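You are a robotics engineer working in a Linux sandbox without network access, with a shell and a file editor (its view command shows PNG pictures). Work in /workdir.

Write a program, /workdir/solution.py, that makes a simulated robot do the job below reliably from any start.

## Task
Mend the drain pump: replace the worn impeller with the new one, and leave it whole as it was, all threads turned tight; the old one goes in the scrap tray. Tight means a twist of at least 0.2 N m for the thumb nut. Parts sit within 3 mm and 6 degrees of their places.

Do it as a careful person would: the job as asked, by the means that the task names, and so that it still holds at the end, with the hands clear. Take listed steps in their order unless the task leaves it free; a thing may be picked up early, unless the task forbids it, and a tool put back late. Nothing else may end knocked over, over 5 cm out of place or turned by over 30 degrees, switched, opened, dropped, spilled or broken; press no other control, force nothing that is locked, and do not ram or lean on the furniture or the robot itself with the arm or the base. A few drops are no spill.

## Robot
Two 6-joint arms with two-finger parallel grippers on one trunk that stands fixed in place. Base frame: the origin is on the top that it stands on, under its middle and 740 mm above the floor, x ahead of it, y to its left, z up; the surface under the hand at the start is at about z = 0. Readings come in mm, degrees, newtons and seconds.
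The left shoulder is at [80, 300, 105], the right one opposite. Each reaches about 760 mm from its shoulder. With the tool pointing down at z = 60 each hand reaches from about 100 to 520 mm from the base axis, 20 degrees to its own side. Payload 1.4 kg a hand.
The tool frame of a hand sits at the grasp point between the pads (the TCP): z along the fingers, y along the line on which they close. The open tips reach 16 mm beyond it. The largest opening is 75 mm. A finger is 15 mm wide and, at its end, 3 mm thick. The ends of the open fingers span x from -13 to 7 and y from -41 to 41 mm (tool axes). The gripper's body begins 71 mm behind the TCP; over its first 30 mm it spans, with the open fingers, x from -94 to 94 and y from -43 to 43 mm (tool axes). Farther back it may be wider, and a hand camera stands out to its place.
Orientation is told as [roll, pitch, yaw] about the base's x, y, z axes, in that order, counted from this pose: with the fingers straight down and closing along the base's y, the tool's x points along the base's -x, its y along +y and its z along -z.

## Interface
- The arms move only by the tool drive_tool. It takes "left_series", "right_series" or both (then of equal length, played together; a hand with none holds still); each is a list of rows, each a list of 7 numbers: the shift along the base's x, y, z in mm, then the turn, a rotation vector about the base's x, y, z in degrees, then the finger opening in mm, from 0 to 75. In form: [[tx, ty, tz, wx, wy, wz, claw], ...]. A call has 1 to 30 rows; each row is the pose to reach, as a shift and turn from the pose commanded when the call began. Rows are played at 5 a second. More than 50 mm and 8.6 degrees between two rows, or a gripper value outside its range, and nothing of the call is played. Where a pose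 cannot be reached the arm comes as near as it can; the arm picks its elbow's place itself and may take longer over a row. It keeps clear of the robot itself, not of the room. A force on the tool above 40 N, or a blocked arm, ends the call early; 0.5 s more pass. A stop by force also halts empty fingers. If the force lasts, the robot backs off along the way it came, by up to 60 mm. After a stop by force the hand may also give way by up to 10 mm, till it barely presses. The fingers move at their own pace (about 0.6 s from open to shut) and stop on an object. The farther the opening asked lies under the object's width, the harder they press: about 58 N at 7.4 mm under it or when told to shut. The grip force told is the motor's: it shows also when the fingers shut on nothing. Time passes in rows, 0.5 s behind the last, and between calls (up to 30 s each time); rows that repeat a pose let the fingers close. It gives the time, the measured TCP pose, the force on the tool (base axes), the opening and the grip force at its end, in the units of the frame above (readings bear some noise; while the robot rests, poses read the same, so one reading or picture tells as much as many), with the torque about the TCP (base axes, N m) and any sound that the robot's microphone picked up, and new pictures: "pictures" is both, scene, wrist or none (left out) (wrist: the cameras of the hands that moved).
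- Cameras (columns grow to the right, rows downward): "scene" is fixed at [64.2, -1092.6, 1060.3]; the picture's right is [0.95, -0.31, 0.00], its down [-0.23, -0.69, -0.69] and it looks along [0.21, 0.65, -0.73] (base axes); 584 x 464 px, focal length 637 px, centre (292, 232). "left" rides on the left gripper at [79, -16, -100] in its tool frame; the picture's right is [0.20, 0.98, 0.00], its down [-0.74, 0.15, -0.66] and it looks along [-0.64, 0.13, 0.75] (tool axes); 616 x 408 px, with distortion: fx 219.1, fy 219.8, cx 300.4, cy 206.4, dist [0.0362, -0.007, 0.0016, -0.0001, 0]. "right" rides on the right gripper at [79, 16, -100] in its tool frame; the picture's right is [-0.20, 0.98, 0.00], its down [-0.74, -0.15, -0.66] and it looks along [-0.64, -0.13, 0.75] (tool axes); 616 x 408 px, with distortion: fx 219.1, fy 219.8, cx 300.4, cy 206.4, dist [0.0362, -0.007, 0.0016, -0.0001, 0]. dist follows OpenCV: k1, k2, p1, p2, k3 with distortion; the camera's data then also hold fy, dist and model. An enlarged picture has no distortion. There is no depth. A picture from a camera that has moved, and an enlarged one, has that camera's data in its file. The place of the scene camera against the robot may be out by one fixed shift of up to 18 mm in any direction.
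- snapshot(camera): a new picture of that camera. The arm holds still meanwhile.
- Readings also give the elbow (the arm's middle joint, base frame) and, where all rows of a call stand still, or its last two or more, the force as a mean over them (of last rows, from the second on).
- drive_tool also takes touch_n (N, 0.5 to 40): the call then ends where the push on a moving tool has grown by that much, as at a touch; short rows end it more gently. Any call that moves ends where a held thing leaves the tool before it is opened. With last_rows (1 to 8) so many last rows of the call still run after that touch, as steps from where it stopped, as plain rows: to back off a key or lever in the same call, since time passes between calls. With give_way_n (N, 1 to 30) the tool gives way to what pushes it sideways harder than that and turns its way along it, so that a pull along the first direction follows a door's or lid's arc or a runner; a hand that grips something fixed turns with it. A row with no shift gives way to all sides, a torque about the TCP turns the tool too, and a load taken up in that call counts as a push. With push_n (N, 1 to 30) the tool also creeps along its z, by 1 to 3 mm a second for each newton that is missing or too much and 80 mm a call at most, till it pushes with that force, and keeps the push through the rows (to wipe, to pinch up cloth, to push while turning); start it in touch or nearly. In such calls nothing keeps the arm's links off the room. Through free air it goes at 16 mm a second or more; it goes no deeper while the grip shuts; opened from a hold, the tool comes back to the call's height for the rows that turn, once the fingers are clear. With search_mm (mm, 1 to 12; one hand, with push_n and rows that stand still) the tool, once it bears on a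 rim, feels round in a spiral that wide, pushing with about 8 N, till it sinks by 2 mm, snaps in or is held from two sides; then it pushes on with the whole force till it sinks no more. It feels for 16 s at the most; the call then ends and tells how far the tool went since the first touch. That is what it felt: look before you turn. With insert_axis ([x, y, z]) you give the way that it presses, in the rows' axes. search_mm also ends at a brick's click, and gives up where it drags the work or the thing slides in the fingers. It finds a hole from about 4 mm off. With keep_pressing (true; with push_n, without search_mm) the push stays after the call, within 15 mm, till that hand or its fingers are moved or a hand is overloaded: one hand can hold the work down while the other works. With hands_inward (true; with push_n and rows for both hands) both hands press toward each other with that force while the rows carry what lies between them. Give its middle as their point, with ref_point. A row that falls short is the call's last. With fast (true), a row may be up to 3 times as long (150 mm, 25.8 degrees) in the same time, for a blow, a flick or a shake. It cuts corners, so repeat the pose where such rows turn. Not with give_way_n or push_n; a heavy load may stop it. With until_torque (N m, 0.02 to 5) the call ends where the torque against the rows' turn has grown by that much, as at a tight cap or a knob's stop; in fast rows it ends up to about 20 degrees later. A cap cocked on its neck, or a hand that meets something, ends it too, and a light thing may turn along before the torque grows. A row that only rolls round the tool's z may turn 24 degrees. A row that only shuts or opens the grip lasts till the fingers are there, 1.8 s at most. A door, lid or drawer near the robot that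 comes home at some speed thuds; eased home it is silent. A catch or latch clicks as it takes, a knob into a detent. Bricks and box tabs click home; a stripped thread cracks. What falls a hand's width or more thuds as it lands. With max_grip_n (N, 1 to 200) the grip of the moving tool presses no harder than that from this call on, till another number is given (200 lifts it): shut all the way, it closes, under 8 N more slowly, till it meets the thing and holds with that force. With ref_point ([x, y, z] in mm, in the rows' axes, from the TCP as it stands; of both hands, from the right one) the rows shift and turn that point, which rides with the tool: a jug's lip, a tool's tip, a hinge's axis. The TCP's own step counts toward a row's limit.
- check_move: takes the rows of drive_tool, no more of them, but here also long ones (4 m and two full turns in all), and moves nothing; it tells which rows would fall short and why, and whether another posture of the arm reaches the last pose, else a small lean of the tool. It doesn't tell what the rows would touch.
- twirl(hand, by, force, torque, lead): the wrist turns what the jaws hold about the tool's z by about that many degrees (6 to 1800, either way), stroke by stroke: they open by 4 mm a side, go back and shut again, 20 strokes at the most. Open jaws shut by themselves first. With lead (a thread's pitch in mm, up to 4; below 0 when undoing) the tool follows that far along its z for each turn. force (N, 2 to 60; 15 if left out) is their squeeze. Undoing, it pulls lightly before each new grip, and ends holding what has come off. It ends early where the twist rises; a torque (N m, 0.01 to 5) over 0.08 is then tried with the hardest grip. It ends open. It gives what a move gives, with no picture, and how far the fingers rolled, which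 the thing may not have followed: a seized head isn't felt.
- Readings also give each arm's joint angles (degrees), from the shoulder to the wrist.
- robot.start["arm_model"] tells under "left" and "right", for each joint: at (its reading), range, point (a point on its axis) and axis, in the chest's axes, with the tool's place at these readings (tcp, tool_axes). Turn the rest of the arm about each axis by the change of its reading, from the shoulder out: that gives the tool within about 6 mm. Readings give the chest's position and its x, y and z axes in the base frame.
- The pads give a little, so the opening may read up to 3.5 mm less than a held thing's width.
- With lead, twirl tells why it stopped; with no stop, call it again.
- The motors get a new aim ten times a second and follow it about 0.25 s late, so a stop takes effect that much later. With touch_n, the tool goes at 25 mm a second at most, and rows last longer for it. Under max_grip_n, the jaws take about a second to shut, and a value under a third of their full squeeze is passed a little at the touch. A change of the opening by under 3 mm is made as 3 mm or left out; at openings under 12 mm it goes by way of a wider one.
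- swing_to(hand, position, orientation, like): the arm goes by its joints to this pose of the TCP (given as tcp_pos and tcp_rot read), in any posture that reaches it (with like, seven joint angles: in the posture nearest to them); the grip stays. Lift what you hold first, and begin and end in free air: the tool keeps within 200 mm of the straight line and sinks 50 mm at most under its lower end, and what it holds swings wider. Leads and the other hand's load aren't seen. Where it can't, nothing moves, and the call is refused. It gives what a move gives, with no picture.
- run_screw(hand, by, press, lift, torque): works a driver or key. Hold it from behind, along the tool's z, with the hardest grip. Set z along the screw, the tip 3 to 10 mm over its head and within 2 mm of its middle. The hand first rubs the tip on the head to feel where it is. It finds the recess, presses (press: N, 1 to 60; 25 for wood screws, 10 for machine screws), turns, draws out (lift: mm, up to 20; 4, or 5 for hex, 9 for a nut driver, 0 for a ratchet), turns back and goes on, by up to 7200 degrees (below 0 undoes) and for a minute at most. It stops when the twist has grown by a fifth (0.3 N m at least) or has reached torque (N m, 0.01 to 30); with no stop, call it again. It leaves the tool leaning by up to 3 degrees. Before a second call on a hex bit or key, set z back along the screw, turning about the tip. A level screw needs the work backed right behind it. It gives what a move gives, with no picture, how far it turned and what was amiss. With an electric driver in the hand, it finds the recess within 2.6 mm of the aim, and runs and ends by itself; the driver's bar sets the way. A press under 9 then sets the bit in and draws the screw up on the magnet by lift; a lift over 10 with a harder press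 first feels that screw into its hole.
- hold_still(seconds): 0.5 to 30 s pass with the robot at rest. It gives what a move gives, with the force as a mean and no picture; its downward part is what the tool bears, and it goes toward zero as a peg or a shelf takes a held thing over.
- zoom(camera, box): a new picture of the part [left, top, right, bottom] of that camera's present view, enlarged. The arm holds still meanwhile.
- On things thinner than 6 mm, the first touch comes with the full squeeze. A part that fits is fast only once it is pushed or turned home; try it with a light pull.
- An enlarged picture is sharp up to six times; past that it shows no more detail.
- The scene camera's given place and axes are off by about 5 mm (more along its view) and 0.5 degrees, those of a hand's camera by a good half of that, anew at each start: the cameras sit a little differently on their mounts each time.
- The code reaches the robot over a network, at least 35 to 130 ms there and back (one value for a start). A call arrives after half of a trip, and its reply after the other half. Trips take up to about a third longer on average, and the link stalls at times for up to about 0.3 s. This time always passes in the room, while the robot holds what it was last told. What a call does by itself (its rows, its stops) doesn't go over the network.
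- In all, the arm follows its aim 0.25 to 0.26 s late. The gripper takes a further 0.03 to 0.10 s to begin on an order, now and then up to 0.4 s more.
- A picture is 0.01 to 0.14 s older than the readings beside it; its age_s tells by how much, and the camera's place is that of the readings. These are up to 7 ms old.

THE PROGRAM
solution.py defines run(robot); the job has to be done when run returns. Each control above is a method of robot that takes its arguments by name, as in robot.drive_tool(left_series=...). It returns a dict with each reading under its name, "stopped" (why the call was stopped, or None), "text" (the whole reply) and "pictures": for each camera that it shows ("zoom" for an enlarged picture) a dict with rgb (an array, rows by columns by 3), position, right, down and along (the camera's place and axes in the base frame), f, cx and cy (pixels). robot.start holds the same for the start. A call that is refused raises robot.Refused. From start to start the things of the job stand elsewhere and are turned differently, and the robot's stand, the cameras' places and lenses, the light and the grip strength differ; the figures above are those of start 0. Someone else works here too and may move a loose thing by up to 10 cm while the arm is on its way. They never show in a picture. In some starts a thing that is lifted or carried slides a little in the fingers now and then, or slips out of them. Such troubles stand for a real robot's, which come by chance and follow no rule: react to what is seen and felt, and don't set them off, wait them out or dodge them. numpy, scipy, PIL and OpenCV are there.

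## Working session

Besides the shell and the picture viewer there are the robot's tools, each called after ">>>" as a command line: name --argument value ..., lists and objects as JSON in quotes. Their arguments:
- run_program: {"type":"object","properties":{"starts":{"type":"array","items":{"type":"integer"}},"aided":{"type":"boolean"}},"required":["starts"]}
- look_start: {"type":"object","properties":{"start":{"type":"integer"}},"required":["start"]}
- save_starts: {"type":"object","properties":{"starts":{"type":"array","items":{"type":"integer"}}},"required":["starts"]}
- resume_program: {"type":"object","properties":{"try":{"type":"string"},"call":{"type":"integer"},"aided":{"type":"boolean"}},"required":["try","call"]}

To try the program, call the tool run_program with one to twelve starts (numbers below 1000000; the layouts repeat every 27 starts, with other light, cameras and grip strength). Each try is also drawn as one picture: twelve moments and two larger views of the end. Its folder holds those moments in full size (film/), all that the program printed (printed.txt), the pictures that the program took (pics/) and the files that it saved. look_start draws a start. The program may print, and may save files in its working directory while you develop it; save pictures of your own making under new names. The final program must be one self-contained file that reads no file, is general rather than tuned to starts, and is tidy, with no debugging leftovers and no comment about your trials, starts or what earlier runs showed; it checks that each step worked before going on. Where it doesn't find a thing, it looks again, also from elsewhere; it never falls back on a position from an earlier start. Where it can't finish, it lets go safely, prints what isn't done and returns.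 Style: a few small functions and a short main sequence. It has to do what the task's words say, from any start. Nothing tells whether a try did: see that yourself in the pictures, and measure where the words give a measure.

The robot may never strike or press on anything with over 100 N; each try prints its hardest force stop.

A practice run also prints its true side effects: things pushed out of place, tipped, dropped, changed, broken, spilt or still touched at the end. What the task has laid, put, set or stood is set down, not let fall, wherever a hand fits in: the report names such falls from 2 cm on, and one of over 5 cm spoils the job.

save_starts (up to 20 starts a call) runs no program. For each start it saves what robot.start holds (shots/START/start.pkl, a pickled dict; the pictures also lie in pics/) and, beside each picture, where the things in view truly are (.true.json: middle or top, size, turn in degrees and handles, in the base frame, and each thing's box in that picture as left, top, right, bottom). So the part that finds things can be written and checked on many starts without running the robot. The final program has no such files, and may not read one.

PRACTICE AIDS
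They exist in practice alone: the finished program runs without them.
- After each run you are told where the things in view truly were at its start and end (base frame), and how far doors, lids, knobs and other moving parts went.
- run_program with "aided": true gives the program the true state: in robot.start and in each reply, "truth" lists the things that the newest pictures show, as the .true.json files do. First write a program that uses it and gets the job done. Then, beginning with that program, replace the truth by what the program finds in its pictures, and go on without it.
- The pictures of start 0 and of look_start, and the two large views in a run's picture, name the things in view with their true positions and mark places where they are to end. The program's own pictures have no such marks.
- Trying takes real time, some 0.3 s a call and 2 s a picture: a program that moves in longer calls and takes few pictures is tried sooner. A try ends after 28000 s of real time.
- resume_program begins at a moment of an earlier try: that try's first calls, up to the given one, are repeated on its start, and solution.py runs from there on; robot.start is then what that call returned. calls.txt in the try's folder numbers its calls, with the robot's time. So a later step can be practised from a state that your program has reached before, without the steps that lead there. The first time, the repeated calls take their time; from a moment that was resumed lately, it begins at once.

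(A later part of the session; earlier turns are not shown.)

>>> run_program --starts '[27,29,31,39]' --aided true

```text
start 27: the program ran to its end; ended at 106 s after 62 calls; force stops 0; side effects: none; picture: runs/029_start27/film.png
truly, at the start (base frame, mm): drain pump motor middle [253.0, -267.0, 51.0], turned -95.0 degrees; new impeller middle [254.0, -454.0, 12.0], turned -139.0 degrees; pump cover middle [249.0, -267.0, 96.0], turned -95.0 degrees; thumb nut middle [309.0, -272.0, 99.0], turned -95.0 degrees; thumb nut middle [230.0, -216.0, 99.0], turned -95.0 degrees; thumb nut middle [220.0, -312.0, 99.0], turned -95.0 degrees; pump scrap top [424.0, -205.0, 4.0], turned -88.0 degrees; coiled drain hose middle [460.0, 260.0, 39.0], turned -90.0 degrees; scrap tray middle [424.0, -205.0, 14.0], turned -88.0 degrees; leaflet middle [663.0, -375.0, 133.0], turned -76.0 degrees
truly, at the end (base frame, mm): drain pump motor middle [253.0, -267.0, 51.0], turned -95.0 degrees; new impeller middle [254.0, -454.0, 12.0], turned -139.0 degrees; pump cover middle [249.0, -267.0, 96.0], turned -95.0 degrees; thumb nut middle [309.0, -272.0, 99.0], turned -95.0 degrees; thumb nut middle [230.0, -216.0, 99.0], turned -95.0 degrees; thumb nut middle [220.0, -312.0, 99.0], turned -95.0 degrees; worn impeller middle [253.0, -267.0, 82.0], turned -95.0 degrees; pump scrap top [424.0, -205.0, 4.0], turned -88.0 degrees; coiled drain hose middle [460.0, 260.0, 39.0], turned -90.0 degrees; scrap tray middle [424.0, -205.0, 14.0], turned -88.0 degrees; leaflet middle [663.0, -375.0, 133.0], turned -76.0 degrees

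start 29: the program ran to its end; ended at 108 s after 62 calls; force stops 0; side effects: none; picture: runs/029_start29/film.png
truly, at the start (base frame, mm): drain pump motor middle [216.0, -115.0, 51.0], turned -18.0 degrees; new impeller middle [479.0, -357.0, 12.0], turned -171.0 degrees; pump cover middle [215.0, -118.0, 96.0], turned -18.0 degrees; thumb nut middle [233.0, -61.0, 99.0], turned -18.0 degrees; thumb nut middle [161.0, -126.0, 99.0], turned -18.0 degrees; pump scrap top [430.0, -73.0, 4.0], turned -22.0 degrees; coiled drain hose middle [460.0, 310.0, 39.0], turned -90.0 degrees; scrap tray middle [430.0, -73.0, 14.0], turned -22.0 degrees; leaflet middle [676.0, -241.0, 133.0], turned -90.0 degrees; tool case middle [470.0, -730.0, 58.0], turned -2.0 degrees
truly, at the end (base frame, mm): drain pump motor middle [216.0, -115.0, 51.0], turned -18.0 degrees; new impeller middle [479.0, -357.0, 12.0], turned -171.0 degrees; pump cover middle [215.0, -118.0, 96.0], turned -18.0 degrees; thumb nut middle [253.0, -156.0, 99.0], turned -18.0 degrees; pump scrap top [430.0, -73.0, 4.0], turned -22.0 degrees; coiled drain hose middle [460.0, 310.0, 39.0], turned -90.0 degrees; scrap tray middle [430.0, -73.0, 14.0], turned -22.0 degrees; leaflet middle [676.0, -241.0, 133.0], turned -90.0 degrees

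start 31: the program ran to its end; ended at 104 s after 62 calls; force stops 0; side effects: none; picture: runs/029_start31/film.png
truly, at the start (base frame, mm): drain pump motor middle [215.0, -66.0, 51.0], turned -72.0 degrees; new impeller middle [215.0, -278.0, 12.0], turned -96.0 degrees; pump cover middle [211.0, -67.0, 96.0], turned -72.0 degrees; thumb nut middle [268.0, -49.0, 99.0], turned -72.0 degrees; thumb nut middle [173.0, -28.0, 99.0], turned -72.0 degrees; thumb nut middle [203.0, -121.0, 99.0], turned -72.0 degrees; pump scrap top [402.0, -202.0, 4.0], turned 113.0 degrees; coiled drain hose middle [460.0, 310.0, 39.0], turned -90.0 degrees; scrap tray middle [402.0, -202.0, 14.0], turned 113.0 degrees; leaflet middle [681.0, -319.0, 133.0], turned -89.0 degrees; tool case middle [470.0, -730.0, 58.0], turned -2.0 degrees
truly, at the end (base frame, mm): drain pump motor middle [215.0, -66.0, 51.0], turned -72.0 degrees; new impeller middle [215.0, -278.0, 12.0], turned -96.0 degrees; pump cover middle [211.0, -67.0, 96.0], turned -72.0 degrees; thumb nut middle [268.0, -49.0, 99.0], turned -72.0 degrees; thumb nut middle [173.0, -28.0, 99.0], turned -72.0 degrees; thumb nut middle [203.0, -121.0, 99.0], turned -72.0 degrees; pump scrap top [402.0, -202.0, 4.0], turned 113.0 degrees; coiled drain hose middle [460.0, 310.0, 39.0], turned -90.0 degrees; scrap tray middle [402.0, -202.0, 14.0], turned 113.0 degrees; leaflet middle [681.0, -319.0, 133.0], turned -89.0 degrees

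start 39: the program ran to its end; ended at 106 s after 62 calls; force stops 0; side effects: none; picture: runs/029_start39/film.png
truly, at the start (base frame, mm): drain pump motor middle [240.0, -88.0, 51.0], turned -55.0 degrees; new impeller middle [366.0, -333.0, 12.0], turned -79.0 degrees; pump cover middle [237.0, -90.0, 96.0], turned -55.0 degrees; thumb nut middle [286.0, -56.0, 99.0], turned -55.0 degrees; thumb nut middle [189.0, -64.0, 99.0], turned -55.0 degrees; thumb nut middle [245.0, -144.0, 99.0], turned -55.0 degrees; pump scrap top [475.0, -25.0, 4.0], turned -69.0 degrees; coiled drain hose middle [460.0, 410.0, 39.0], turned -90.0 degrees; scrap tray middle [475.0, -25.0, 14.0], turned -69.0 degrees; leaflet middle [692.0, -130.0, 133.0], turned -96.0 degrees; tool case middle [470.0, -630.0, 58.0], turned -2.0 degrees
truly, at the end (base frame, mm): drain pump motor middle [240.0, -88.0, 51.0], turned -55.0 degrees; new impeller middle [366.0, -333.0, 12.0], turned -79.0 degrees; pump cover middle [237.0, -90.0, 96.0], turned -55.0 degrees; thumb nut middle [286.0, -56.0, 99.0], turned -55.0 degrees; thumb nut middle [245.0, -144.0, 99.0], turned -55.0 degrees; pump scrap top [475.0, -25.0, 4.0], turned -69.0 degrees; coiled drain hose middle [460.0, 410.0, 39.0], turned -90.0 degrees; scrap tray middle [475.0, -25.0, 14.0], turned -69.0 degrees; tool case middle [470.0, -630.0, 58.0], turned -2.0 degrees
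```

```bash
cd /workdir && ls && wc -l src/*
```

```text
__pycache__
dev
pics
runs
shots
solution.py
src
start0
tab.py
  138 src/10_geometry.py
  120 src/20_shapes.py
  158 src/30_vision.py
   85 src/35_search.py
  139 src/40_hand.py
  167 src/50_cell.py
  165 src/60_carry.py
  124 src/70_nuts.py
  105 src/80_main.py
 1201 total
```

```bash
cd /workdir && cat src/10_geometry* src/20_shapes*
```

```text
"""Replace the impeller of a drain pump.

Poses are 4x4 matrices in the base frame (mm, degrees). The arms' readings are a little
off, so every grip and every fit is lined up by a hand camera: a solid model of the part
is laid on the edges in the picture, which gives its pose relative to the fingers.
"""
import contextlib
import itertools

import cv2
import numpy as np
from numpy.linalg import inv, norm
from scipy.ndimage import binary_opening, distance_transform_edt, gaussian_filter1d
from scipy.spatial import ConvexHull
from scipy.spatial.transform import Rotation


class Trouble(Exception):
    """A step did not work."""


# ---------------------------------------------------------------- geometry

DOWN = np.diag([-1.0, 1.0, -1.0])
UP = np.array([0.0, 0.0, 1.0])
GRIP = np.array([-2.0, 0.0, 9.0])      # where the pads hold a part, in the tool frame
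SHOULDER = {"left": np.array([60.0, 300.0, 105.0]), "right": np.array([60.0, -300.0, 105.0])}
UPPER_ARM, FOREARM, ELBOW_BEND, WRIST_LINK = 264.1, 252.2, 13.76, 74.0
WRIST = np.array([-44.0, 0.0, -166.3])  # where the last two axes meet, in the tool frame
JOINT_RANGE = np.array([[-140, -80, 22, -85, 8, -114], [140, 110, 168, 85, 172, 114]])


def turn(vector):
    return Rotation.from_rotvec(np.radians(vector)).as_matrix()


def turn_between(start, end):
    return np.degrees(Rotation.from_matrix(end[:3, :3] @ start[:3, :3].T).as_rotvec())


def pose(position=(0, 0, 0), rotation=np.eye(3)):
    matrix = np.eye(4)
    matrix[:3, :3], matrix[:3, 3] = rotation, position
    return matrix


def upright(x=0.0, y=0.0, z=0.0, yaw=0.0):
    return pose((x, y, z), turn(UP * yaw))


def apply(frame, points):
    return np.asarray(points, float) @ frame[:3, :3].T + frame[:3, 3]


def place_of(frame):
    return frame[:3, 3]


def bearing(vector):
    return np.degrees(np.arctan2(vector[1], vector[0]))


def yaw_of(frame):
    return bearing(frame[:3, 0])


def tilt_of(frame):
    return np.degrees(np.arccos(np.clip(frame[2, 2], -1, 1)))


def wrapped(angle, period=360.0):
    return (angle + period / 2) % period - period / 2


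def raised(frame, height):
    return pose(UP * height) @ frame


def swung(frame, centre, vector):
    """The frame turned about a point."""
    rotation = turn(vector)
    return pose(centre - rotation @ centre, rotation) @ frame


def between(start, end, share):
    return pose(place_of(start) + share * (place_of(end) - place_of(start)),
                turn(share * turn_between(start, end)) @ start[:3, :3])


def gripping(point, yaw, lean):
    """Tool pose with the pads on a point; the fingers lean toward the bearing `yaw`."""
    rotation = turn(UP * yaw) @ turn([0, -lean, 0]) @ DOWN
    return pose(point - rotation @ GRIP, rotation)


def joint_angles(side, tool):
    """The six joint angles that give a tool pose; an outstretched arm if it is too far."""
    wrist = apply(tool, WRIST) - SHOULDER[side]
    swing = bearing(wrist)
    x, _, z = (turn(UP * -swing) @ tool[:3, :3]).T
    pitch = np.arctan2(z[0], -z[2])
    out = norm(wrist[:2]) - 20 - WRIST_LINK * np.sin(pitch)
    up = wrist[2] + WRIST_LINK * np.cos(pitch)
    span = np.clip(np.hypot(out, up), 20, UPPER_ARM + FOREARM - 0.01)
    lift = np.degrees(np.arctan2(out, up) - np.arccos(
        (UPPER_ARM ** 2 + span ** 2 - FOREARM ** 2) / (2 * UPPER_ARM * span)))
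    elbow = 180 + ELBOW_BEND - np.degrees(np.arccos(
        (UPPER_ARM ** 2 + FOREARM ** 2 - span ** 2) / (2 * UPPER_ARM * FOREARM)))
    back = -np.array([np.cos(pitch), 0, np.sin(pitch)])
    roll = np.degrees(np.arctan2(np.cross(back, x) @ z, back @ x))
    return np.array([swing, lift, elbow, 180 - np.degrees(pitch) - lift - elbow,
                     90 + np.degrees(np.arcsin(z[1])), roll])


def arm_frames(side, angles):
    """Frames of the upper arm, forearm, wrist link and tool; a link runs along its z."""
    swing, lift, elbow, bend, sway, roll = angles
    upper = pose(SHOULDER[side], turn(UP * swing)) @ pose((20, 0, 0), turn([0, lift, 0]))
    fore = upper @ pose(UP * UPPER_ARM, turn([0, elbow - ELBOW_BEND, 0]))
    link = fore @ pose(UP * FOREARM, turn([0, bend + ELBOW_BEND, 0]))
    tool = link @ pose(UP * WRIST_LINK, turn([90 - sway, 0, 0]) @ turn(UP * roll)) @ pose(-WRIST)
    return upper, fore, link, tool


def joint_room(side, tool):
    """Degrees left to the nearest end of a joint's range; negative if out of reach."""
    angles = joint_angles(side, tool)
    return min((angles - JOINT_RANGE[0]).min(), (JOINT_RANGE[1] - angles).min())


def within_reach(side, tool):
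    """The pose, leant outward about the pads as far as the wrist needs it."""
    pads = apply(tool, GRIP)
    axis = turn(UP * bearing(pads - SHOULDER[side])) @ (0, -1, 0)
    leant = (swung(tool, pads, axis * lean) for lean in range(60))
    return next((option for option in leant if joint_room(side, option) >= 0), tool)


# ---------------------------------------------------------------- models of the parts

# Lightness (logarithm), yellowness and redness, counted from those of the bench.
LOOK_WEIGHT = np.array([1.0, 2.5, 2.5])
LOOKS = {name: np.array(look) * LOOK_WEIGHT for name, look in dict(
    bench=(0, 0, 0), brass=(-0.4, 0.5, 0.17), bore=(-1.3, 0.42, 0.19), grey=(-0.18, 0.045, 0.05),
    black=(-0.92, 0.045, 0.055), steel=(-0.1, 0.055, 0.065), red=(-0.4, 0.14, 0.45),
    white=(0.25, 0.08, 0.07), worn=(-0.25, 0.23, 0.19), copper=(-0.65, 0.28, 0.3),
    finger=(-1.1, 0.045, 0.055)).items()}


class Solid:
    """A convex piece of a part."""

    def __init__(self, look, points, planes=None):
        self.look, self.points = look, np.array(points, float)
        self.planes = planes if planes is not None else np.unique(
            ConvexHull(self.points).equations.round(5), axis=0)


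def lathe(look, *rings, sides=32):
    """A round solid from (radius, height) pairs."""
    angles = np.arange(sides) * 2 * np.pi / sides
    return [Solid(look, [(r * np.cos(a), r * np.sin(a), z) for r, z in rings for a in angles])]


def patch(look, radius, height):
    """A round spot of another colour on a face."""
    return lathe(look, (radius, height), (radius, height + 0.03), sides=24 if radius < 20 else 32)


def block(look, xs, ys, zs):
    return [Solid(look, list(itertools.product(xs, ys, zs)))]


def placed(frame, solids):
    back = inv(frame)
    return [Solid(s.look, apply(frame, s.points), s.planes @ back) for s in solids]


def repeated(frames, solids):
    return [solid for frame in frames for solid in placed(frame, solids)]


def fingers(gap):
    tip = [(5.7, 0, 14.7), (-5.1, 0, 14.7), (5.7, 2.9, 14.7), (-5.1, 2.9, 14.7)]
    knee = [(5.6, 0.4, -9.9), (-28.7, 0.3, -9.9), (5.6, 7.3, -9.9), (-28.7, 3, -9.9)]
    root = [(7.2, 4, -45), (-48, 2.6, -45), (7.2, 18.3, -45), (-48, 4, -45)]
    return [Solid("finger", (np.array(piece) + (0, gap / 2, 0)) * (1, side, 1))
            for side in (1, -1) for piece in (tip + knee, knee + root)]


PALM = block("finger", (-94, 15), (-70, 70), (-100, -45))
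PLATE_TOP, NUT_SEAT, STUD_TOP = 70.0, 90.0, 102.0
STUDS = [upright(yaw=angle) @ upright(56) for angle in (90, 210, 330)]
NUT = (lathe("brass", (12.7, 6), (12.7, 17.3), (12, 18)) + lathe("brass", (8, 0), (8, 6.5)) + patch("bore", 3.27, 18))
COVER = (lathe("grey", (39.1, 0), (39.1, 20.8), (34, 26.2))
         + lathe("grey", (15.8, 20), (16.7, 47), (15.8, 51.8))
         + patch("black", 11.9, 51.8)
         + placed(pose(UP * 11.5, turn([90, 0, 0])), lathe("grey", (9.6, 30), (9.6, 72)))
         + repeated(STUDS, lathe("grey", (9.1, 0), (9.1, 20)) + patch("black", 3.8, 20)
                    + block("grey", (-20, -6), (-4, 4), (0, 14))))
MOTOR = (lathe("black", (67.65, 63.8), (67.65, PLATE_TOP))
         + patch("red", 37.9, PLATE_TOP) + patch("black", 34.55, PLATE_TOP + 0.03)
         + repeated(STUDS, lathe("black", (2.9, PLATE_TOP), (2.9, 90), sides=16)
                    + lathe("steel", (2.9, 90), (2.9, 100), (1.8, STUD_TOP), sides=16)))


def impeller(look):
    vane = block(look, (5, 28.9), (-1.1, 1.1), (2, 13.1))
    return (lathe(look, (30.15, 0.1), (30.15, 2.95)) + lathe(look, (9, 2), (9, 23), (8, 24))
            + repeated([upright(yaw=60 * k) for k in range(6)], vane))


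STAND = (block("steel", (-85, 85), (-60, 60), (0, 4)) + block("copper", (-62, 62), (-20, 20), (8, 50))
         + block("grey", (-30, 30), (-32, 32), (4, 63)))
TRAY = block("red", (-57, 57), (-57, 57), (0, 4)) + repeated(
    [upright(yaw=90 * k) for k in range(4)], block("red", (56, 60), (-54, 54), (0, 28)))


class Part:
    """A thing of the job. `local` is its pose on its `carrier`: a hand, another part, or nothing.

    It looks the same after a turn by `period`. The pads take it at the height `grip`, where it
    is `width` wide. It is clear of the pump when it is `entry` above its `seat` there, in which
    it has some `play`.
    """

    def __init__(self, name, model, period, grip=0.0, width=0.0, entry=0.0, seat=None, play=1.0, rough=()):
        self.name, self.model, self.period, self.rough = name, model, period, list(rough)
        self.grip, self.width, self.entry, self.seat, self.play = grip, width, entry, seat, play
        points = np.vstack([solid.points for solid in model])
        self.radius, self.height = norm(points[:, :2], axis=1).max(), points[:, 2].max()
        self.carrier, self.local, self.lost, self.yaws = None, np.eye(4), True, np.arange(0, period, 15)

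    @property
    def known(self):
        return not self.lost and (not isinstance(self.carrier, Part) or self.carrier.known)

    @property
    def pose(self):
        return self.local if self.carrier is None else self.carrier.pose @ self.local

    @property
    def middle(self):
        return apply(self.pose, UP * 0.7 * self.height)

    def settle(self, frame, carrier):
        self.carrier, self.lost = carrier, False
        self.local = frame if carrier is None else inv(carrier.pose) @ frame

    def missing(self):
        self.lost = True
        return Trouble(f"the {self.name} is not where it should be")

    def turns(self):
        """The turns that leave the part looking the same."""
        return [upright(yaw=yaw) for yaw in range(0, 360, self.period)]
```

```bash
cd /workdir && cat src/30_vision* src/35_search*
```

```text
# ---------------------------------------------------------------- fitting a model to a picture

class View:
    """A picture without distortion, with its camera."""

    def __init__(self, picture, correction=np.eye(4)):
        self.rgb, self.f = picture["rgb"], picture["f"]
        self.centre = np.array([picture["cx"], picture["cy"]]) - 0.5
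        self.size = np.array(self.rgb.shape[1::-1])
        if "dist" in picture:
            lens, ideal = (np.array([[self.f, 0, self.centre[0]], [0, fy, self.centre[1]], [0, 0, 1]])
                           for fy in (picture["fy"], self.f))
            self.rgb = cv2.undistort(self.rgb, lens, np.array(picture["dist"]), None, ideal)
        axes = np.array([picture["right"], picture["down"], picture["along"]]).T
        self.camera = pose(picture["position"], Rotation.from_matrix(axes).as_matrix()) @ correction
        r, g, b = cv2.split(cv2.GaussianBlur(self.rgb.astype(np.float32), (0, 0), 0.8))
        looks = np.dstack([np.log((r + g + b) / 3 + 10), (g - b) / (g + b + 20), (r - g) / (r + g + 20)])
        self.looks = (looks * LOOK_WEIGHT).astype(np.float32)

    def pixel(self, points):
        local = apply(inv(self.camera), points)
        return local[..., :2] / np.maximum(local[..., 2:], 1) * self.f + self.centre

    def ray(self, pixels):
        flat = (np.asarray(pixels, float) - self.centre) / self.f
        return np.concatenate([flat, np.ones_like(flat[..., :1])], -1) @ self.camera[:3, :3].T

    def shows(self, pixels, border=4):
        return ((pixels > border) & (pixels < self.size - 1 - border)).all(-1)


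def first_hit(solids, eye, rays):
    """Index of the solid that each ray meets first (or -1), and how far along the ray."""
    depth, index = np.full(len(rays), np.inf), np.full(len(rays), -1)
    for number, solid in enumerate(solids):
        slope = rays @ solid.planes[:, :3].T + 1e-12
        reach = -(solid.planes[:, :3] @ eye + solid.planes[:, 3]) / slope
        enter = np.where(slope < 0, reach, 0).max(1)
        hit = (enter < np.where(slope > 0, reach, np.inf).min(1)) & (enter < depth)
        depth[hit], index[hit] = enter[hit], number
    return index, depth


def silhouette(view, solid, spacing=5):
    """Points along a solid's outline, with their outward normals in the picture."""
    pixels = view.pixel(solid.points)
    ring = cv2.convexHull(pixels.astype(np.float32), returnPoints=False)[:, 0]
    ring = np.append(ring, ring[0])
    sides = np.diff(pixels[ring], axis=0)
    lengths = norm(sides, axis=1)
    run = np.append(0, np.cumsum(lengths))
    stops = np.arange(spacing / 2, run[-1], max(spacing, run[-1] / 400))
    side = np.searchsorted(run, stops) - 1
    share = ((stops - run[side]) / lengths[side])[:, None]
    points = solid.points[ring[side]] * (1 - share) + solid.points[ring[side + 1]] * share
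    return points, sides[side, ::-1] * (1, -1) / lengths[side, None]


def visible_edges(view, solids, others):
    """Outline points that can be seen, their normals, and the step in looks across them."""
    outlines = [silhouette(view, solid) for solid in solids]
    owner = np.concatenate([np.full(len(points), i) for i, (points, _) in enumerate(outlines)])
    points, normals = (np.vstack(column) for column in zip(*outlines))
    shown = view.shows(view.pixel(points))
    points, normals, owner = points[shown], normals[shown], owner[shown]
    scene = solids + others
    inner, outer, beyond = (
        first_hit(scene, place_of(view.camera), view.ray(view.pixel(points) + offset * normals))[0]
        for offset in (-0.7, 1.5, 4))
    looks = np.array([LOOKS[solid.look] for solid in scene] + [LOOKS["bench"]])
    steps = looks[outer] - looks[owner]
    at_finger = np.array([solid.look == "finger" for solid in scene] + [False])[outer]
    keep = ((inner == owner) & (norm(steps, axis=1) > 0.15) & ~at_finger
            & (looks[beyond] == looks[outer]).all(1))
    return points[keep], normals[keep], steps[keep]


def edge_response(view, pixels, normals, steps, reach):
    """How much of the expected step the picture has at each offset along each normal."""
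    offsets = np.arange(-reach - 3, reach + 4)[None, :, None]
    at = (pixels[:, None] + normals[:, None] * offsets).astype(np.float32)
    looks = cv2.remap(view.looks, at[..., 0], at[..., 1], cv2.INTER_LINEAR, borderMode=cv2.BORDER_REPLICATE)
    shares = gaussian_filter1d(looks, 0.8, axis=1, order=1)[:, 3:-3] * steps[:, None]
    faint = abs(steps[:, 0]) < 0.2  # light and shade decide which side of such an edge is darker
    shares[faint, :, 0] = abs(shares[faint, :, 0])
    return 3.2 * shares.sum(2) / (steps ** 2).sum(1, keepdims=True)


def best_shift(response, slopes, extent):
    """The shift of the whole model, up to an extent along each axis, that meets the most edges."""
    reach, line = response.shape[1] // 2, np.linspace(-1, 1, 13)
    shifts = np.array(list(itertools.product(line, line, line[::2]))) * extent
    widened = cv2.dilate(response.astype(np.float32), np.ones((1, 1 + 2 * (reach // 12)), np.uint8))
    widened = np.pad(np.minimum(widened, 0.6), ((0, 0), (1, 1)))
    columns = np.rint(shifts @ slopes.T).astype(int).clip(-reach - 1, reach + 1) + reach + 1
    return shifts[widened[np.arange(len(response)), columns].mean(1).argmax()]


def nearest_edges(response, expected, width):
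    """Offset of the best edge near the expected one, and how far it can be trusted."""
    reach = response.shape[1] // 2
    offsets = np.arange(1 - reach, reach)
    middle = response[:, 1:-1]
    peaks = np.where((middle >= response[:, 2:]) & (middle > response[:, :-2]), middle.clip(0), 0)
    best = (peaks ** 0.7 * np.exp(-((offsets - expected[:, None]) / width) ** 2 / 4.5)).argmax(1)
    before, peak, after = (response[np.arange(len(best)), best + i] for i in range(3))
    fraction = (before - after) / np.minimum(2 * (before - 2 * peak + after), -1e-6)
    return offsets[best] + fraction.clip(-0.5, 0.5), np.clip(2 * peak, 0, 1) * (peak > 0.12)


def fit(view, model, guess, others, slack):
    """Pose of a model in a view, and which points of its outline lie on edges there.

    `others` may hide the model. The guess may be off by `slack`: sideways, in height, tilt and yaw.
    """
    pivot = apply(guess, np.mean([solid.points.mean(0) for solid in model], 0))
    slack, scale = np.repeat(slack, (2, 1, 2, 1)), view.f / norm(pivot - place_of(view.camera))
    doubt, widest, total = np.diag(1.0 / slack ** 2), min(1.6 * max(slack[:3]) * scale, 90), np.zeros(6)

    def moved(change):
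        return pose(change[:3]) @ swung(guess, pivot, change[3:])

    for reach in [int(r) for r in (widest, widest / 2.5, widest / 6) if r > 7] + [6, 4, 3]:
        points, normals, steps = visible_edges(view, placed(moved(total), model), list(others))
        if len(points) < 15:
            return guess, np.zeros(1, bool)
        pixels, local = view.pixel(points), apply(inv(moved(total)), points)
        slopes = np.array([((view.pixel(apply(moved(total + 0.01 * axis), local)) - pixels) * normals).sum(1)
                           for axis in np.eye(6)]).T / 0.01
        response = edge_response(view, pixels, normals, steps, reach)
        change = np.zeros(6)
        if reach > 7:
            change[:3] = best_shift(response, slopes[:, :3], 1.2 * slack[:3] * reach / widest)
        for width in (max(reach / 5, 2), max(reach / 10, 1.5), 1.5):
            offsets, trust = nearest_edges(response, slopes @ change, width)
            for _ in range(4):
                weights = 0.2 * trust / (1 + (2 * (offsets - slopes @ change) / width) ** 2) ** 2
                change = np.linalg.solve(slopes.T @ (slopes * weights[:, None]) + doubt,
                                         slopes.T @ (weights * offsets) - doubt @ total)
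        total = total + change
    agree = (abs(offsets - slopes @ change) < max(1.5, 0.35 * scale)) & (trust > 0.3)
    DEV.setdefault('fits', {})[moved(total).tobytes()] = (apply(moved(total), local), agree)  # dev
    return moved(total), agree


def best_fit(view, model, guesses, others, slack):
    """The fit that explains the most edges, and its quality from 0 to 1."""
    def best(fits):
        return max(fits, key=lambda result: result[1].sum() - 1.5 * (~result[1]).sum())

    frame, agree = best([fit(view, model, guess, others, slack) for guess in guesses])
    if 0.25 < agree.mean() < 0.75:
        frame, agree = best([(frame, agree)] + [fit(view, model, frame @ upright(yaw=yaw), others, np.minimum(slack, 6))
                                                for yaw in (-5, 0, 5)])
    mark(view, *DEV.pop('fits', {}).get(frame.tobytes(), (np.zeros((0, 3)), [])))  # dev
    return frame, agree.sum() / (len(agree) + 6)


# ---------------------------------------------------------------- searching the bench

CELL = 5.0
CELLS = np.stack(np.meshgrid(np.arange(-50, 900, CELL), np.arange(-800, 800, CELL), 0.0, indexing="ij"), -1)[:, :, 0]


def distances(point):
    return norm(CELLS[..., :2] - point[:2], axis=-1)


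def on_cells(view, image, height=0.0, outside=0.0):
    """An image of the view, laid out on the level plane at a height."""
    at = view.pixel(CELLS + UP * height).astype(np.float32)
    return cv2.remap(image, at[..., 0], at[..., 1], cv2.INTER_LINEAR, borderValue=(outside,) * 3)


def bench_look(view):
    """The colour of the bench: the commonest bluish one in front of the robot."""
    ahead = (abs(CELLS - (360, 0, 0)) < (260, 620, 1)).all(-1) & view.shows(view.pixel(CELLS))
    looks = on_cells(view, view.looks)[ahead]
    if len(looks) < 100:
        return np.full(3, 99.0)
    warmth = looks[:, 1:].sum(1)
    typical = np.median(looks[warmth <= np.percentile(warmth, 25)], 0)
    for _ in range(3):
        distance = norm((looks - typical) * (0.3, 1, 1), axis=1)
        typical = np.median(looks[distance <= max(0.13, distance.min())], 0)
    return typical


def likeness(view, bench, name):
    """For each pixel, from 0 to 1, how much it looks like a material."""
    spread = np.append(0.4, 0.055 + 0.3 * abs(LOOKS[name][1:]))
    return np.exp(-0.5 * (((view.looks - bench - LOOKS[name]) / spread) ** 2).sum(2)).astype(np.float32)


def top_view(model):
    """Some points on top of a model and on the bench round it, by material."""
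    low, high = (bound(np.vstack([solid.points for solid in model]), 0) for bound in (np.min, np.max))
    margin = 12 + 0.04 * norm(high - low)
    eye = UP * 1e5
    rays = np.random.default_rng(0).uniform(low - margin, high + margin, (1500, 3)) * (1, 1, 0) - eye
    index, depth = first_hit(model, eye, rays)
    points = eye + rays * np.minimum(depth, 1)[:, None]
    names = np.array([solid.look for solid in model] + ["bench"])[index]
    return {name: points[names == name][:24] for name in sorted(set(names)) if (names == name).sum() > 20}


def search(view, model, yaws):
    """For each yaw and cell: how well the model's colours match when it stands there."""
    bench, samples, edge = bench_look(view), top_view(model), 60
    levels = {}
    for name, points in samples.items():
        image = likeness(view, bench, name)
        for level in set(np.rint(points[:, 2] / CELL)):
            levels[name, level] = np.pad(on_cells(view, image, level * CELL), edge)
    rows, columns = CELLS.shape[:2]
    scores = np.ones((len(yaws), rows, columns), np.float32)
    for score, yaw in zip(scores, yaws):
        for name, points in samples.items():
            steps = np.rint(apply(upright(yaw=yaw), points) / CELL).astype(int) + (edge, edge, 0)
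            score *= sum(levels[name, k][i:i + rows, j:j + columns] for i, j, k in steps) / len(steps) + 0.02
    return scores ** (1 / len(samples))


def candidates(view, model, yaws, allowed):
    """The likeliest places of a model on the bench, each as a list of poses to try."""
    scores = search(view, model, yaws)
    best = scores.max(0) * allowed
    for _ in range(3):
        cell = np.unravel_index(best.argmax(), best.shape)
        if best[cell] > 0.3:
            note("   candidate", CELLS[cell], best[cell])  # dev
            yield [upright(*CELLS[cell], yaw) for yaw in yaws[np.argsort(-scores[:, cell[0], cell[1]])[:6]]]
        best[distances(CELLS[cell]) < 60] = 0


def bare_cells(view):
    """The cells in which a view shows the bare bench, in light or in shade."""
    light, yellow, red = cv2.split(cv2.blur(view.looks, (3, 3)) - bench_look(view).astype(np.float32))
    bare = (abs(yellow + red) < 0.14) & (abs(yellow - red) < 0.12) & (light > -0.75) & (light < 0.4)
    bare = on_cells(view, bare.astype(np.float32)) > 0.5
    return binary_opening(bare, iterations=2)
```

```bash
cd /workdir && cat src/40_hand* src/50_cell*
```

```text
# ---------------------------------------------------------------- cameras and hands

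STICTION = np.array([0.28, 0.6, 0.55, 0.4, 0.42, 0.38])  # degrees that a joint trails its command
HULL = np.array([(100, -25, -85), (100, 25, -85), (55, 0, -90), (10, -50, -71), (10, 50, -71), (-45, -50, -71),
                 (-45, 50, -71), (-94, -45, -71), (-94, 45, -71), (-130, 0, -200)], float)
TIPS = np.array([(0, -25, 15), (0, 25, 15)], float)


class Camera:
    def __init__(self, robot, name):
        self.robot, self.name, self.correction = robot, name, np.eye(4)
        self.lens = View(robot.start["pictures"][name])

    def body(self):
        """Solids that move with the camera and may hide things."""
        return []

    def overview(self):
        reply = self.robot.snapshot(camera=self.name)
        seen_truth(reply)  # dev
        return View(reply["pictures"][self.name], self.correction)

    def look(self, point, radius):
        """An enlarged picture of a ball round a point."""
        size, depth = self.lens.size, max(apply(inv(self.lens.camera), point)[2], 40)
        half = size * np.clip(radius * self.lens.f / depth / size[1], 1 / 12, 1 / 2)
        middle = np.clip(self.lens.pixel(point), half, size - half)
        box = [int(round(v)) for v in (*(middle - half), *(middle + half))]
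        reply = self.robot.zoom(camera=self.name, box=box)
        seen_truth(reply)  # dev
        return View(reply["pictures"]["zoom"], self.correction)


class Hand(Camera):
    """One arm with its camera. `aim` is the tool pose last commanded, `pose` the one last read."""

    def __init__(self, robot, name):
        super().__init__(robot, name)
        self.reply, self.shoulder = robot.start, SHOULDER[name]
        self.aim, self.claw, self.sag = self.pose, 75.0, np.zeros(6)
        self.mount, self.trust = inv(self.pose) @ self.lens.camera, 0.6
        self.home = self.perch(bearing(place_of(self.pose) - self.shoulder))

    def perch(self, azimuth):
        """A pose drawn in high over the bench, from which the camera looks toward a bearing."""
        return gripping(self.shoulder * (1, 1, 0) + turn(UP * azimuth) @ (210, 0, 200), azimuth, 15)

    def read(self, name):
        return np.array(self.reply[f"{self.name}_{name}"], float)

    @property
    def pose(self):
        rotation = Rotation.from_euler("xyz", self.read("tcp_rot"), degrees=True).as_matrix()
        return pose(self.read("tcp_pos"), rotation @ DOWN)

    @property
    def gap(self):
        return float(self.read("finger_gap"))

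    @property
    def grips(self):
        return bool(self.read("gripper_force") > 6)

    def body(self):
        return placed(self.pose, fingers(self.gap + 1.2 * self.grips) + PALM)

    def look(self, point, radius):
        self.lens.camera = self.pose @ self.mount @ self.correction
        return super().look(point, radius)

    def calibrate(self):
        """Learn from the open fingertips how the camera sits on its mount."""
        view = self.look(place_of(self.pose), 40)
        seen, quality = best_fit(view, fingers(self.gap), [self.pose], placed(self.pose, PALM), (5, 5, 0.2, 0.2))
        note("calibrate", self.name, place_of(inv(self.pose) @ seen), quality)  # dev
        if quality > self.trust:
            self.correction = self.correction @ inv(view.camera) @ self.pose @ inv(seen) @ view.camera
            self.trust = quality

    def send(self, poses, claws, fast):
        rows, last = [], np.zeros(3)
        for target, claw in zip(poses, claws):
            short = turn_between(self.aim, target)
            last = min((short, short * (1 - 360 / max(norm(short), 1e-12))), key=lambda way: norm(way - last))
            rows.append([float(v) for v in (*(place_of(target) - place_of(self.aim)), *last, claw)])
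        self.reply = self.robot.drive_tool(**{f"{self.name}_series": rows}, fast=fast)
        self.aim, self.claw = poses[-1], claws[-1]
        trace(self, len(rows), fast)  # dev
        if self.reply["stopped"] or "out of reach" in self.reply["text"]:
            self.aim = self.pose
            raise Trouble(f"the {self.name} arm stopped: {self.reply['stopped'] or 'out of reach'}")

    def play(self, targets, claws=None, step=35.0, fast=False):
        """Drive through poses, in straight rows of `step` mm at the most."""
        claws = np.broadcast_to(self.claw if claws is None else claws, len(targets))
        rows, last = [], self.aim
        for target, claw in zip(targets, claws):
            count = 1 + int(max(norm(place_of(target) - place_of(last)) / step,
                                norm(turn_between(last, target)) / (22 if fast else 6)))
            rows += [(within_reach(self.name, between(last, target, (i + 1) / count)), claw) for i in range(count)]
            last = target
        for first in range(0, len(rows), 30):
            self.send(*zip(*rows[first:first + 30]), fast)

    def sync(self):
        """Command the present aim outright, since rows only shift whatever was commanded before."""
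        angles = Rotation.from_matrix(self.aim[:3, :3] @ DOWN).as_euler("xyz", degrees=True)
        self.reply = self.robot.swing_to(hand=self.name, position=place_of(self.aim).tolist(),
                                         orientation=angles.tolist(), like=self.read("joint angles").tolist())
        self.sag = np.zeros(6)
        trace(self, 0, "sync")  # dev

    def set_claw(self, claw):
        self.play([self.aim], claw)

    def rise(self, height, step=15.0):
        self.play([raised(self.aim, height)], step=step)

    def reach(self, goal):
        """Come down onto a pose with every joint on a known side of its friction, and learn the lag."""
        wanted = joint_angles(self.name, goal)
        descent = wanted - joint_angles(self.name, raised(goal, 8))
        way = np.where(descent < -0.6, -1, 1)
        final = wanted + way * STICTION + self.sag
        run_up = way * np.maximum(abs(descent), (1.2, 1.6, 1.5, 1.5, 1.5, 1.5))
        self.play([arm_frames(self.name, final - share * run_up)[-1] for share in (1, 1, 0.7, 0.45, 0.25, 0.1, 0)])
        self.sag = np.clip(self.sag + 0.7 * (wanted - joint_angles(self.name, self.pose)), -2.5, 2.5)

    def lower(self, most):
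        """Go down in small steps until the hand is held up; tells by how much it lags then."""
        free = (self.pose - self.aim)[2, 3]
        for _ in range(int(most / 3)):
            self.rise(-3)
            held_up = (self.pose - self.aim)[2, 3] - free
            if held_up > 6:
                break
        return held_up


# ---------------------------------------------------------------- what stands where

GOOD = 0.55  # quality of a fit from which a part counts as seen


class Cell:
    """The hands, the parts and the map of the bench."""

    def __init__(self, robot):
        self.hands, self.scene = [Hand(robot, side) for side in SHOULDER], Camera(robot, "scene")
        on_plate = upright(z=PLATE_TOP)
        self.pump = Part("pump", MOTOR, 360, rough=STAND)
        self.tray = Part("scrap tray", TRAY, 90)
        self.cover = Part("cover", COVER, 360, 40, 32.5, 32, on_plate)
        self.worn = Part("worn impeller", impeller("worn"), 60, 21, 18, 15, on_plate)
        self.new = Part("new impeller", impeller("white"), 60, 21, 18, 15, on_plate)
        self.nuts = [Part("thumb nut", NUT, 15, 13, 25.4, 12, raised(stud, NUT_SEAT), 0.04) for stud in STUDS]
        self.parts = [self.pump, self.tray, self.cover, self.worn, self.new, *self.nuts]
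        for part in (self.cover, self.worn, *self.nuts):
            part.settle(part.seat, self.pump)
        self.busy, self.bare, self.clutter = self.hands[0], np.zeros(CELLS.shape[:2], bool), np.zeros((0, 4))

    def standing(self):
        """The parts that are known to be on the bench or on each other."""
        return [part for part in self.parts if part.known and part.carrier not in self.hands]

    def held(self, hand):
        return [part for part in self.parts if part.carrier is hand]

    def over_seat(self, part):
        return (inv(self.pump.pose @ part.seat) @ part.pose)[2, 3]

    def whole(self, part):
        """The model of a part with all that sits on it."""
        return part.model + [solid for rider in self.parts if rider.carrier is part and not rider.lost
                             for solid in placed(rider.local, rider.model)]

    def surroundings(self, part, camera):
        rest = [other for other in self.parts if other.known and part not in (other, other.carrier)]
        return camera.body() + [solid for other in rest for solid in placed(other.pose, other.model)]

    def expect(self, part, slack):
        """Where a part should be, and the slack of that guess."""
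        if part.carrier is self.pump:
            return self.pump.pose @ raised(part.seat, self.over_seat(part)), (part.play, slack, part.play, 2)
        if part.carrier in self.hands:
            return part.pose, (slack, slack, slack / 2, slack / 2)
        return between(part.pose, upright(*place_of(part.pose), yaw_of(part.pose)), 0.3), (slack, slack, 2, 4)

    def see(self, camera, view, part, slack, yaws=(0,)):
        """Correct a part's pose from a view; tells whether the part is there."""
        guess, slack = self.expect(part, slack)
        frame, quality = best_fit(view, self.whole(part), [guess @ upright(yaw=yaw) for yaw in yaws],
                                  self.surroundings(part, camera), slack)
        note("   see", DEV['n'], part.name, quality, place_of(frame), euler(frame), true_of(part, frame))  # dev
        if quality > GOOD:
            part.settle(frame, part.carrier)
        return quality > GOOD

    def spot(self, camera, view, part):
        """Try the likeliest places in a view for a part that stands on the bench."""
        allowed = np.minimum(*(distances(hand.shoulder) for hand in self.hands)) < 680
        for other in self.standing():
            if other.name == part.name:
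                allowed &= distances(other.middle) > 2.4 * part.radius
        for guesses in candidates(view, self.whole(part) + part.rough, part.yaws, allowed):
            close = camera.look(apply(guesses[0], UP * 0.7 * part.height), part.radius + 30)
            slack = max(12, 0.35 * part.radius)
            frame, quality = best_fit(close, self.whole(part), guesses, camera.body(), (slack, slack, 2, 8))
            note("   spot", DEV['n'], part.name, quality, place_of(frame), euler(frame), true_of(part, frame))  # dev
            if quality > GOOD and abs(frame[2, 3]) < 40:
                part.settle(frame, None)
                return True
        return False

    def map_clutter(self):
        """Take whatever is neither bare bench nor a part for an obstacle that rises from its rim."""
        for part in self.standing():
            self.bare |= distances(part.middle) < part.radius + (50 if part.rough else 15)
        depth = distance_transform_edt(~self.bare)[::3, ::3] * CELL
        rim = (depth > CELL) & (depth < 150)
        self.clutter = np.column_stack([CELLS[::3, ::3][rim][:, :2], np.full(rim.sum(), 15.0),
                                        np.minimum(40 + 2 * depth[rim], 270)])

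    def posts(self, hand):
        """All that a hand has to keep clear of, as upright cylinders: x, y, radius, top."""
        other = self.hands[hand is self.hands[0]]
        parts = [part for part in self.parts if part in self.standing() or part is self.pump]
        return np.vstack([self.clutter, (0, 0, 50, 900), (0, 0, 1e4, 0)]
                         + [(*arm.shoulder[:2], 50, 350) for arm in self.hands]
                         + [(*point[:2], 30, 900) for point in apply(other.home, HULL)]
                         + [(*part.middle[:2], part.radius, part.pose[2, 3] + part.height) for part in parts])


def clearances(posts, points):
    """The distance of each point from the nearest post; negative inside one."""
    beside = norm(points[:, None, :2] - posts[:, :2], axis=2) - posts[:, 2]
    above = points[:, None, 2] - posts[:, 3]
    return (np.hypot(beside.clip(0), above.clip(0)) + np.maximum(beside, above).clip(None, 0)).min(1)


def strain(hand, posts, tool, lift):
    """How awkward it is to stand at a pose and to go up from it."""
    crowding = ((50 - clearances(posts, apply(tool, HULL))).clip(0) ** 2).sum() / 100
    room = min(joint_room(hand.name, tool), joint_room(hand.name, raised(tool, lift)))
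    return crowding + 2 * max(3 - room, 0) ** 2


def travel(cell, hand, goal, claw=None):
    """Take a hand up, across and down to a pose, once the other one is out of the way."""
    if cell.busy is not hand:
        travel(cell, cell.busy, cell.busy.home)
        cell.busy = hand
    rim = np.array([turn(UP * angle)[:, 0] for angle in range(0, 360, 45)])
    points = np.vstack([HULL, TIPS] + [apply(part.local, rim * part.radius) for part in cell.held(hand)])
    posts = cell.posts(hand)
    for level in range(90, 211, 10):
        start, end = (joint_angles(hand.name, within_reach(hand.name, raised(
            tool, max(level - apply(tool, GRIP)[2], 0)))) for tool in (hand.aim, goal))
        across = [arm_frames(hand.name, angles)[-1] for angles in np.linspace(start, end, 6)]
        if min(clearances(posts, apply(tool, points)).min() for tool in across) > 25:
            break
    note(" travel", hand.name, "level", level, apply(goal, GRIP), joint_angles(hand.name, goal))  # dev
    claw = hand.claw if claw is None else claw
    hand.play(across + [goal], [hand.claw] + [claw] * 6)


def viewpoints(cell, azimuths):
    """Move the hands from perch to perch, and give the camera that has a new view each time."""
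    for hand in sorted(cell.hands, key=lambda hand: hand is not cell.busy):
        travel(cell, hand, hand.home)
        yield hand
        for azimuth in azimuths:
            travel(cell, hand, hand.perch(-azimuth * np.sign(hand.shoulder[1])))
            yield hand
    travel(cell, cell.busy, cell.busy.home)
    yield cell.scene


def find(cell, part):
    """Look for a part on the bench: from where the hand is, then from elsewhere."""
    for camera in itertools.chain([cell.busy], viewpoints(cell, (20, 50))):
        if cell.spot(camera, camera.overview(), part):
            return
    raise Trouble(f"the {part.name} is not to be found")


def survey(cell):
    """Calibrate the hand cameras, map the bench, and find the pump, the tray and the new impeller."""
    for hand in cell.hands:
        hand.rise(40)
        hand.play([hand.home])
        hand.sync()
    for camera in viewpoints(cell, (38,)):
        if camera in cell.hands:
            camera.calibrate()
        view = camera.overview()
        cell.bare |= bare_cells(view)
        for part in cell.parts:
            if part.lost:
                cell.spot(camera, view, part)
    for part in cell.parts:
        if part.lost:
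            find(cell, part)
    cell.map_clutter()
```

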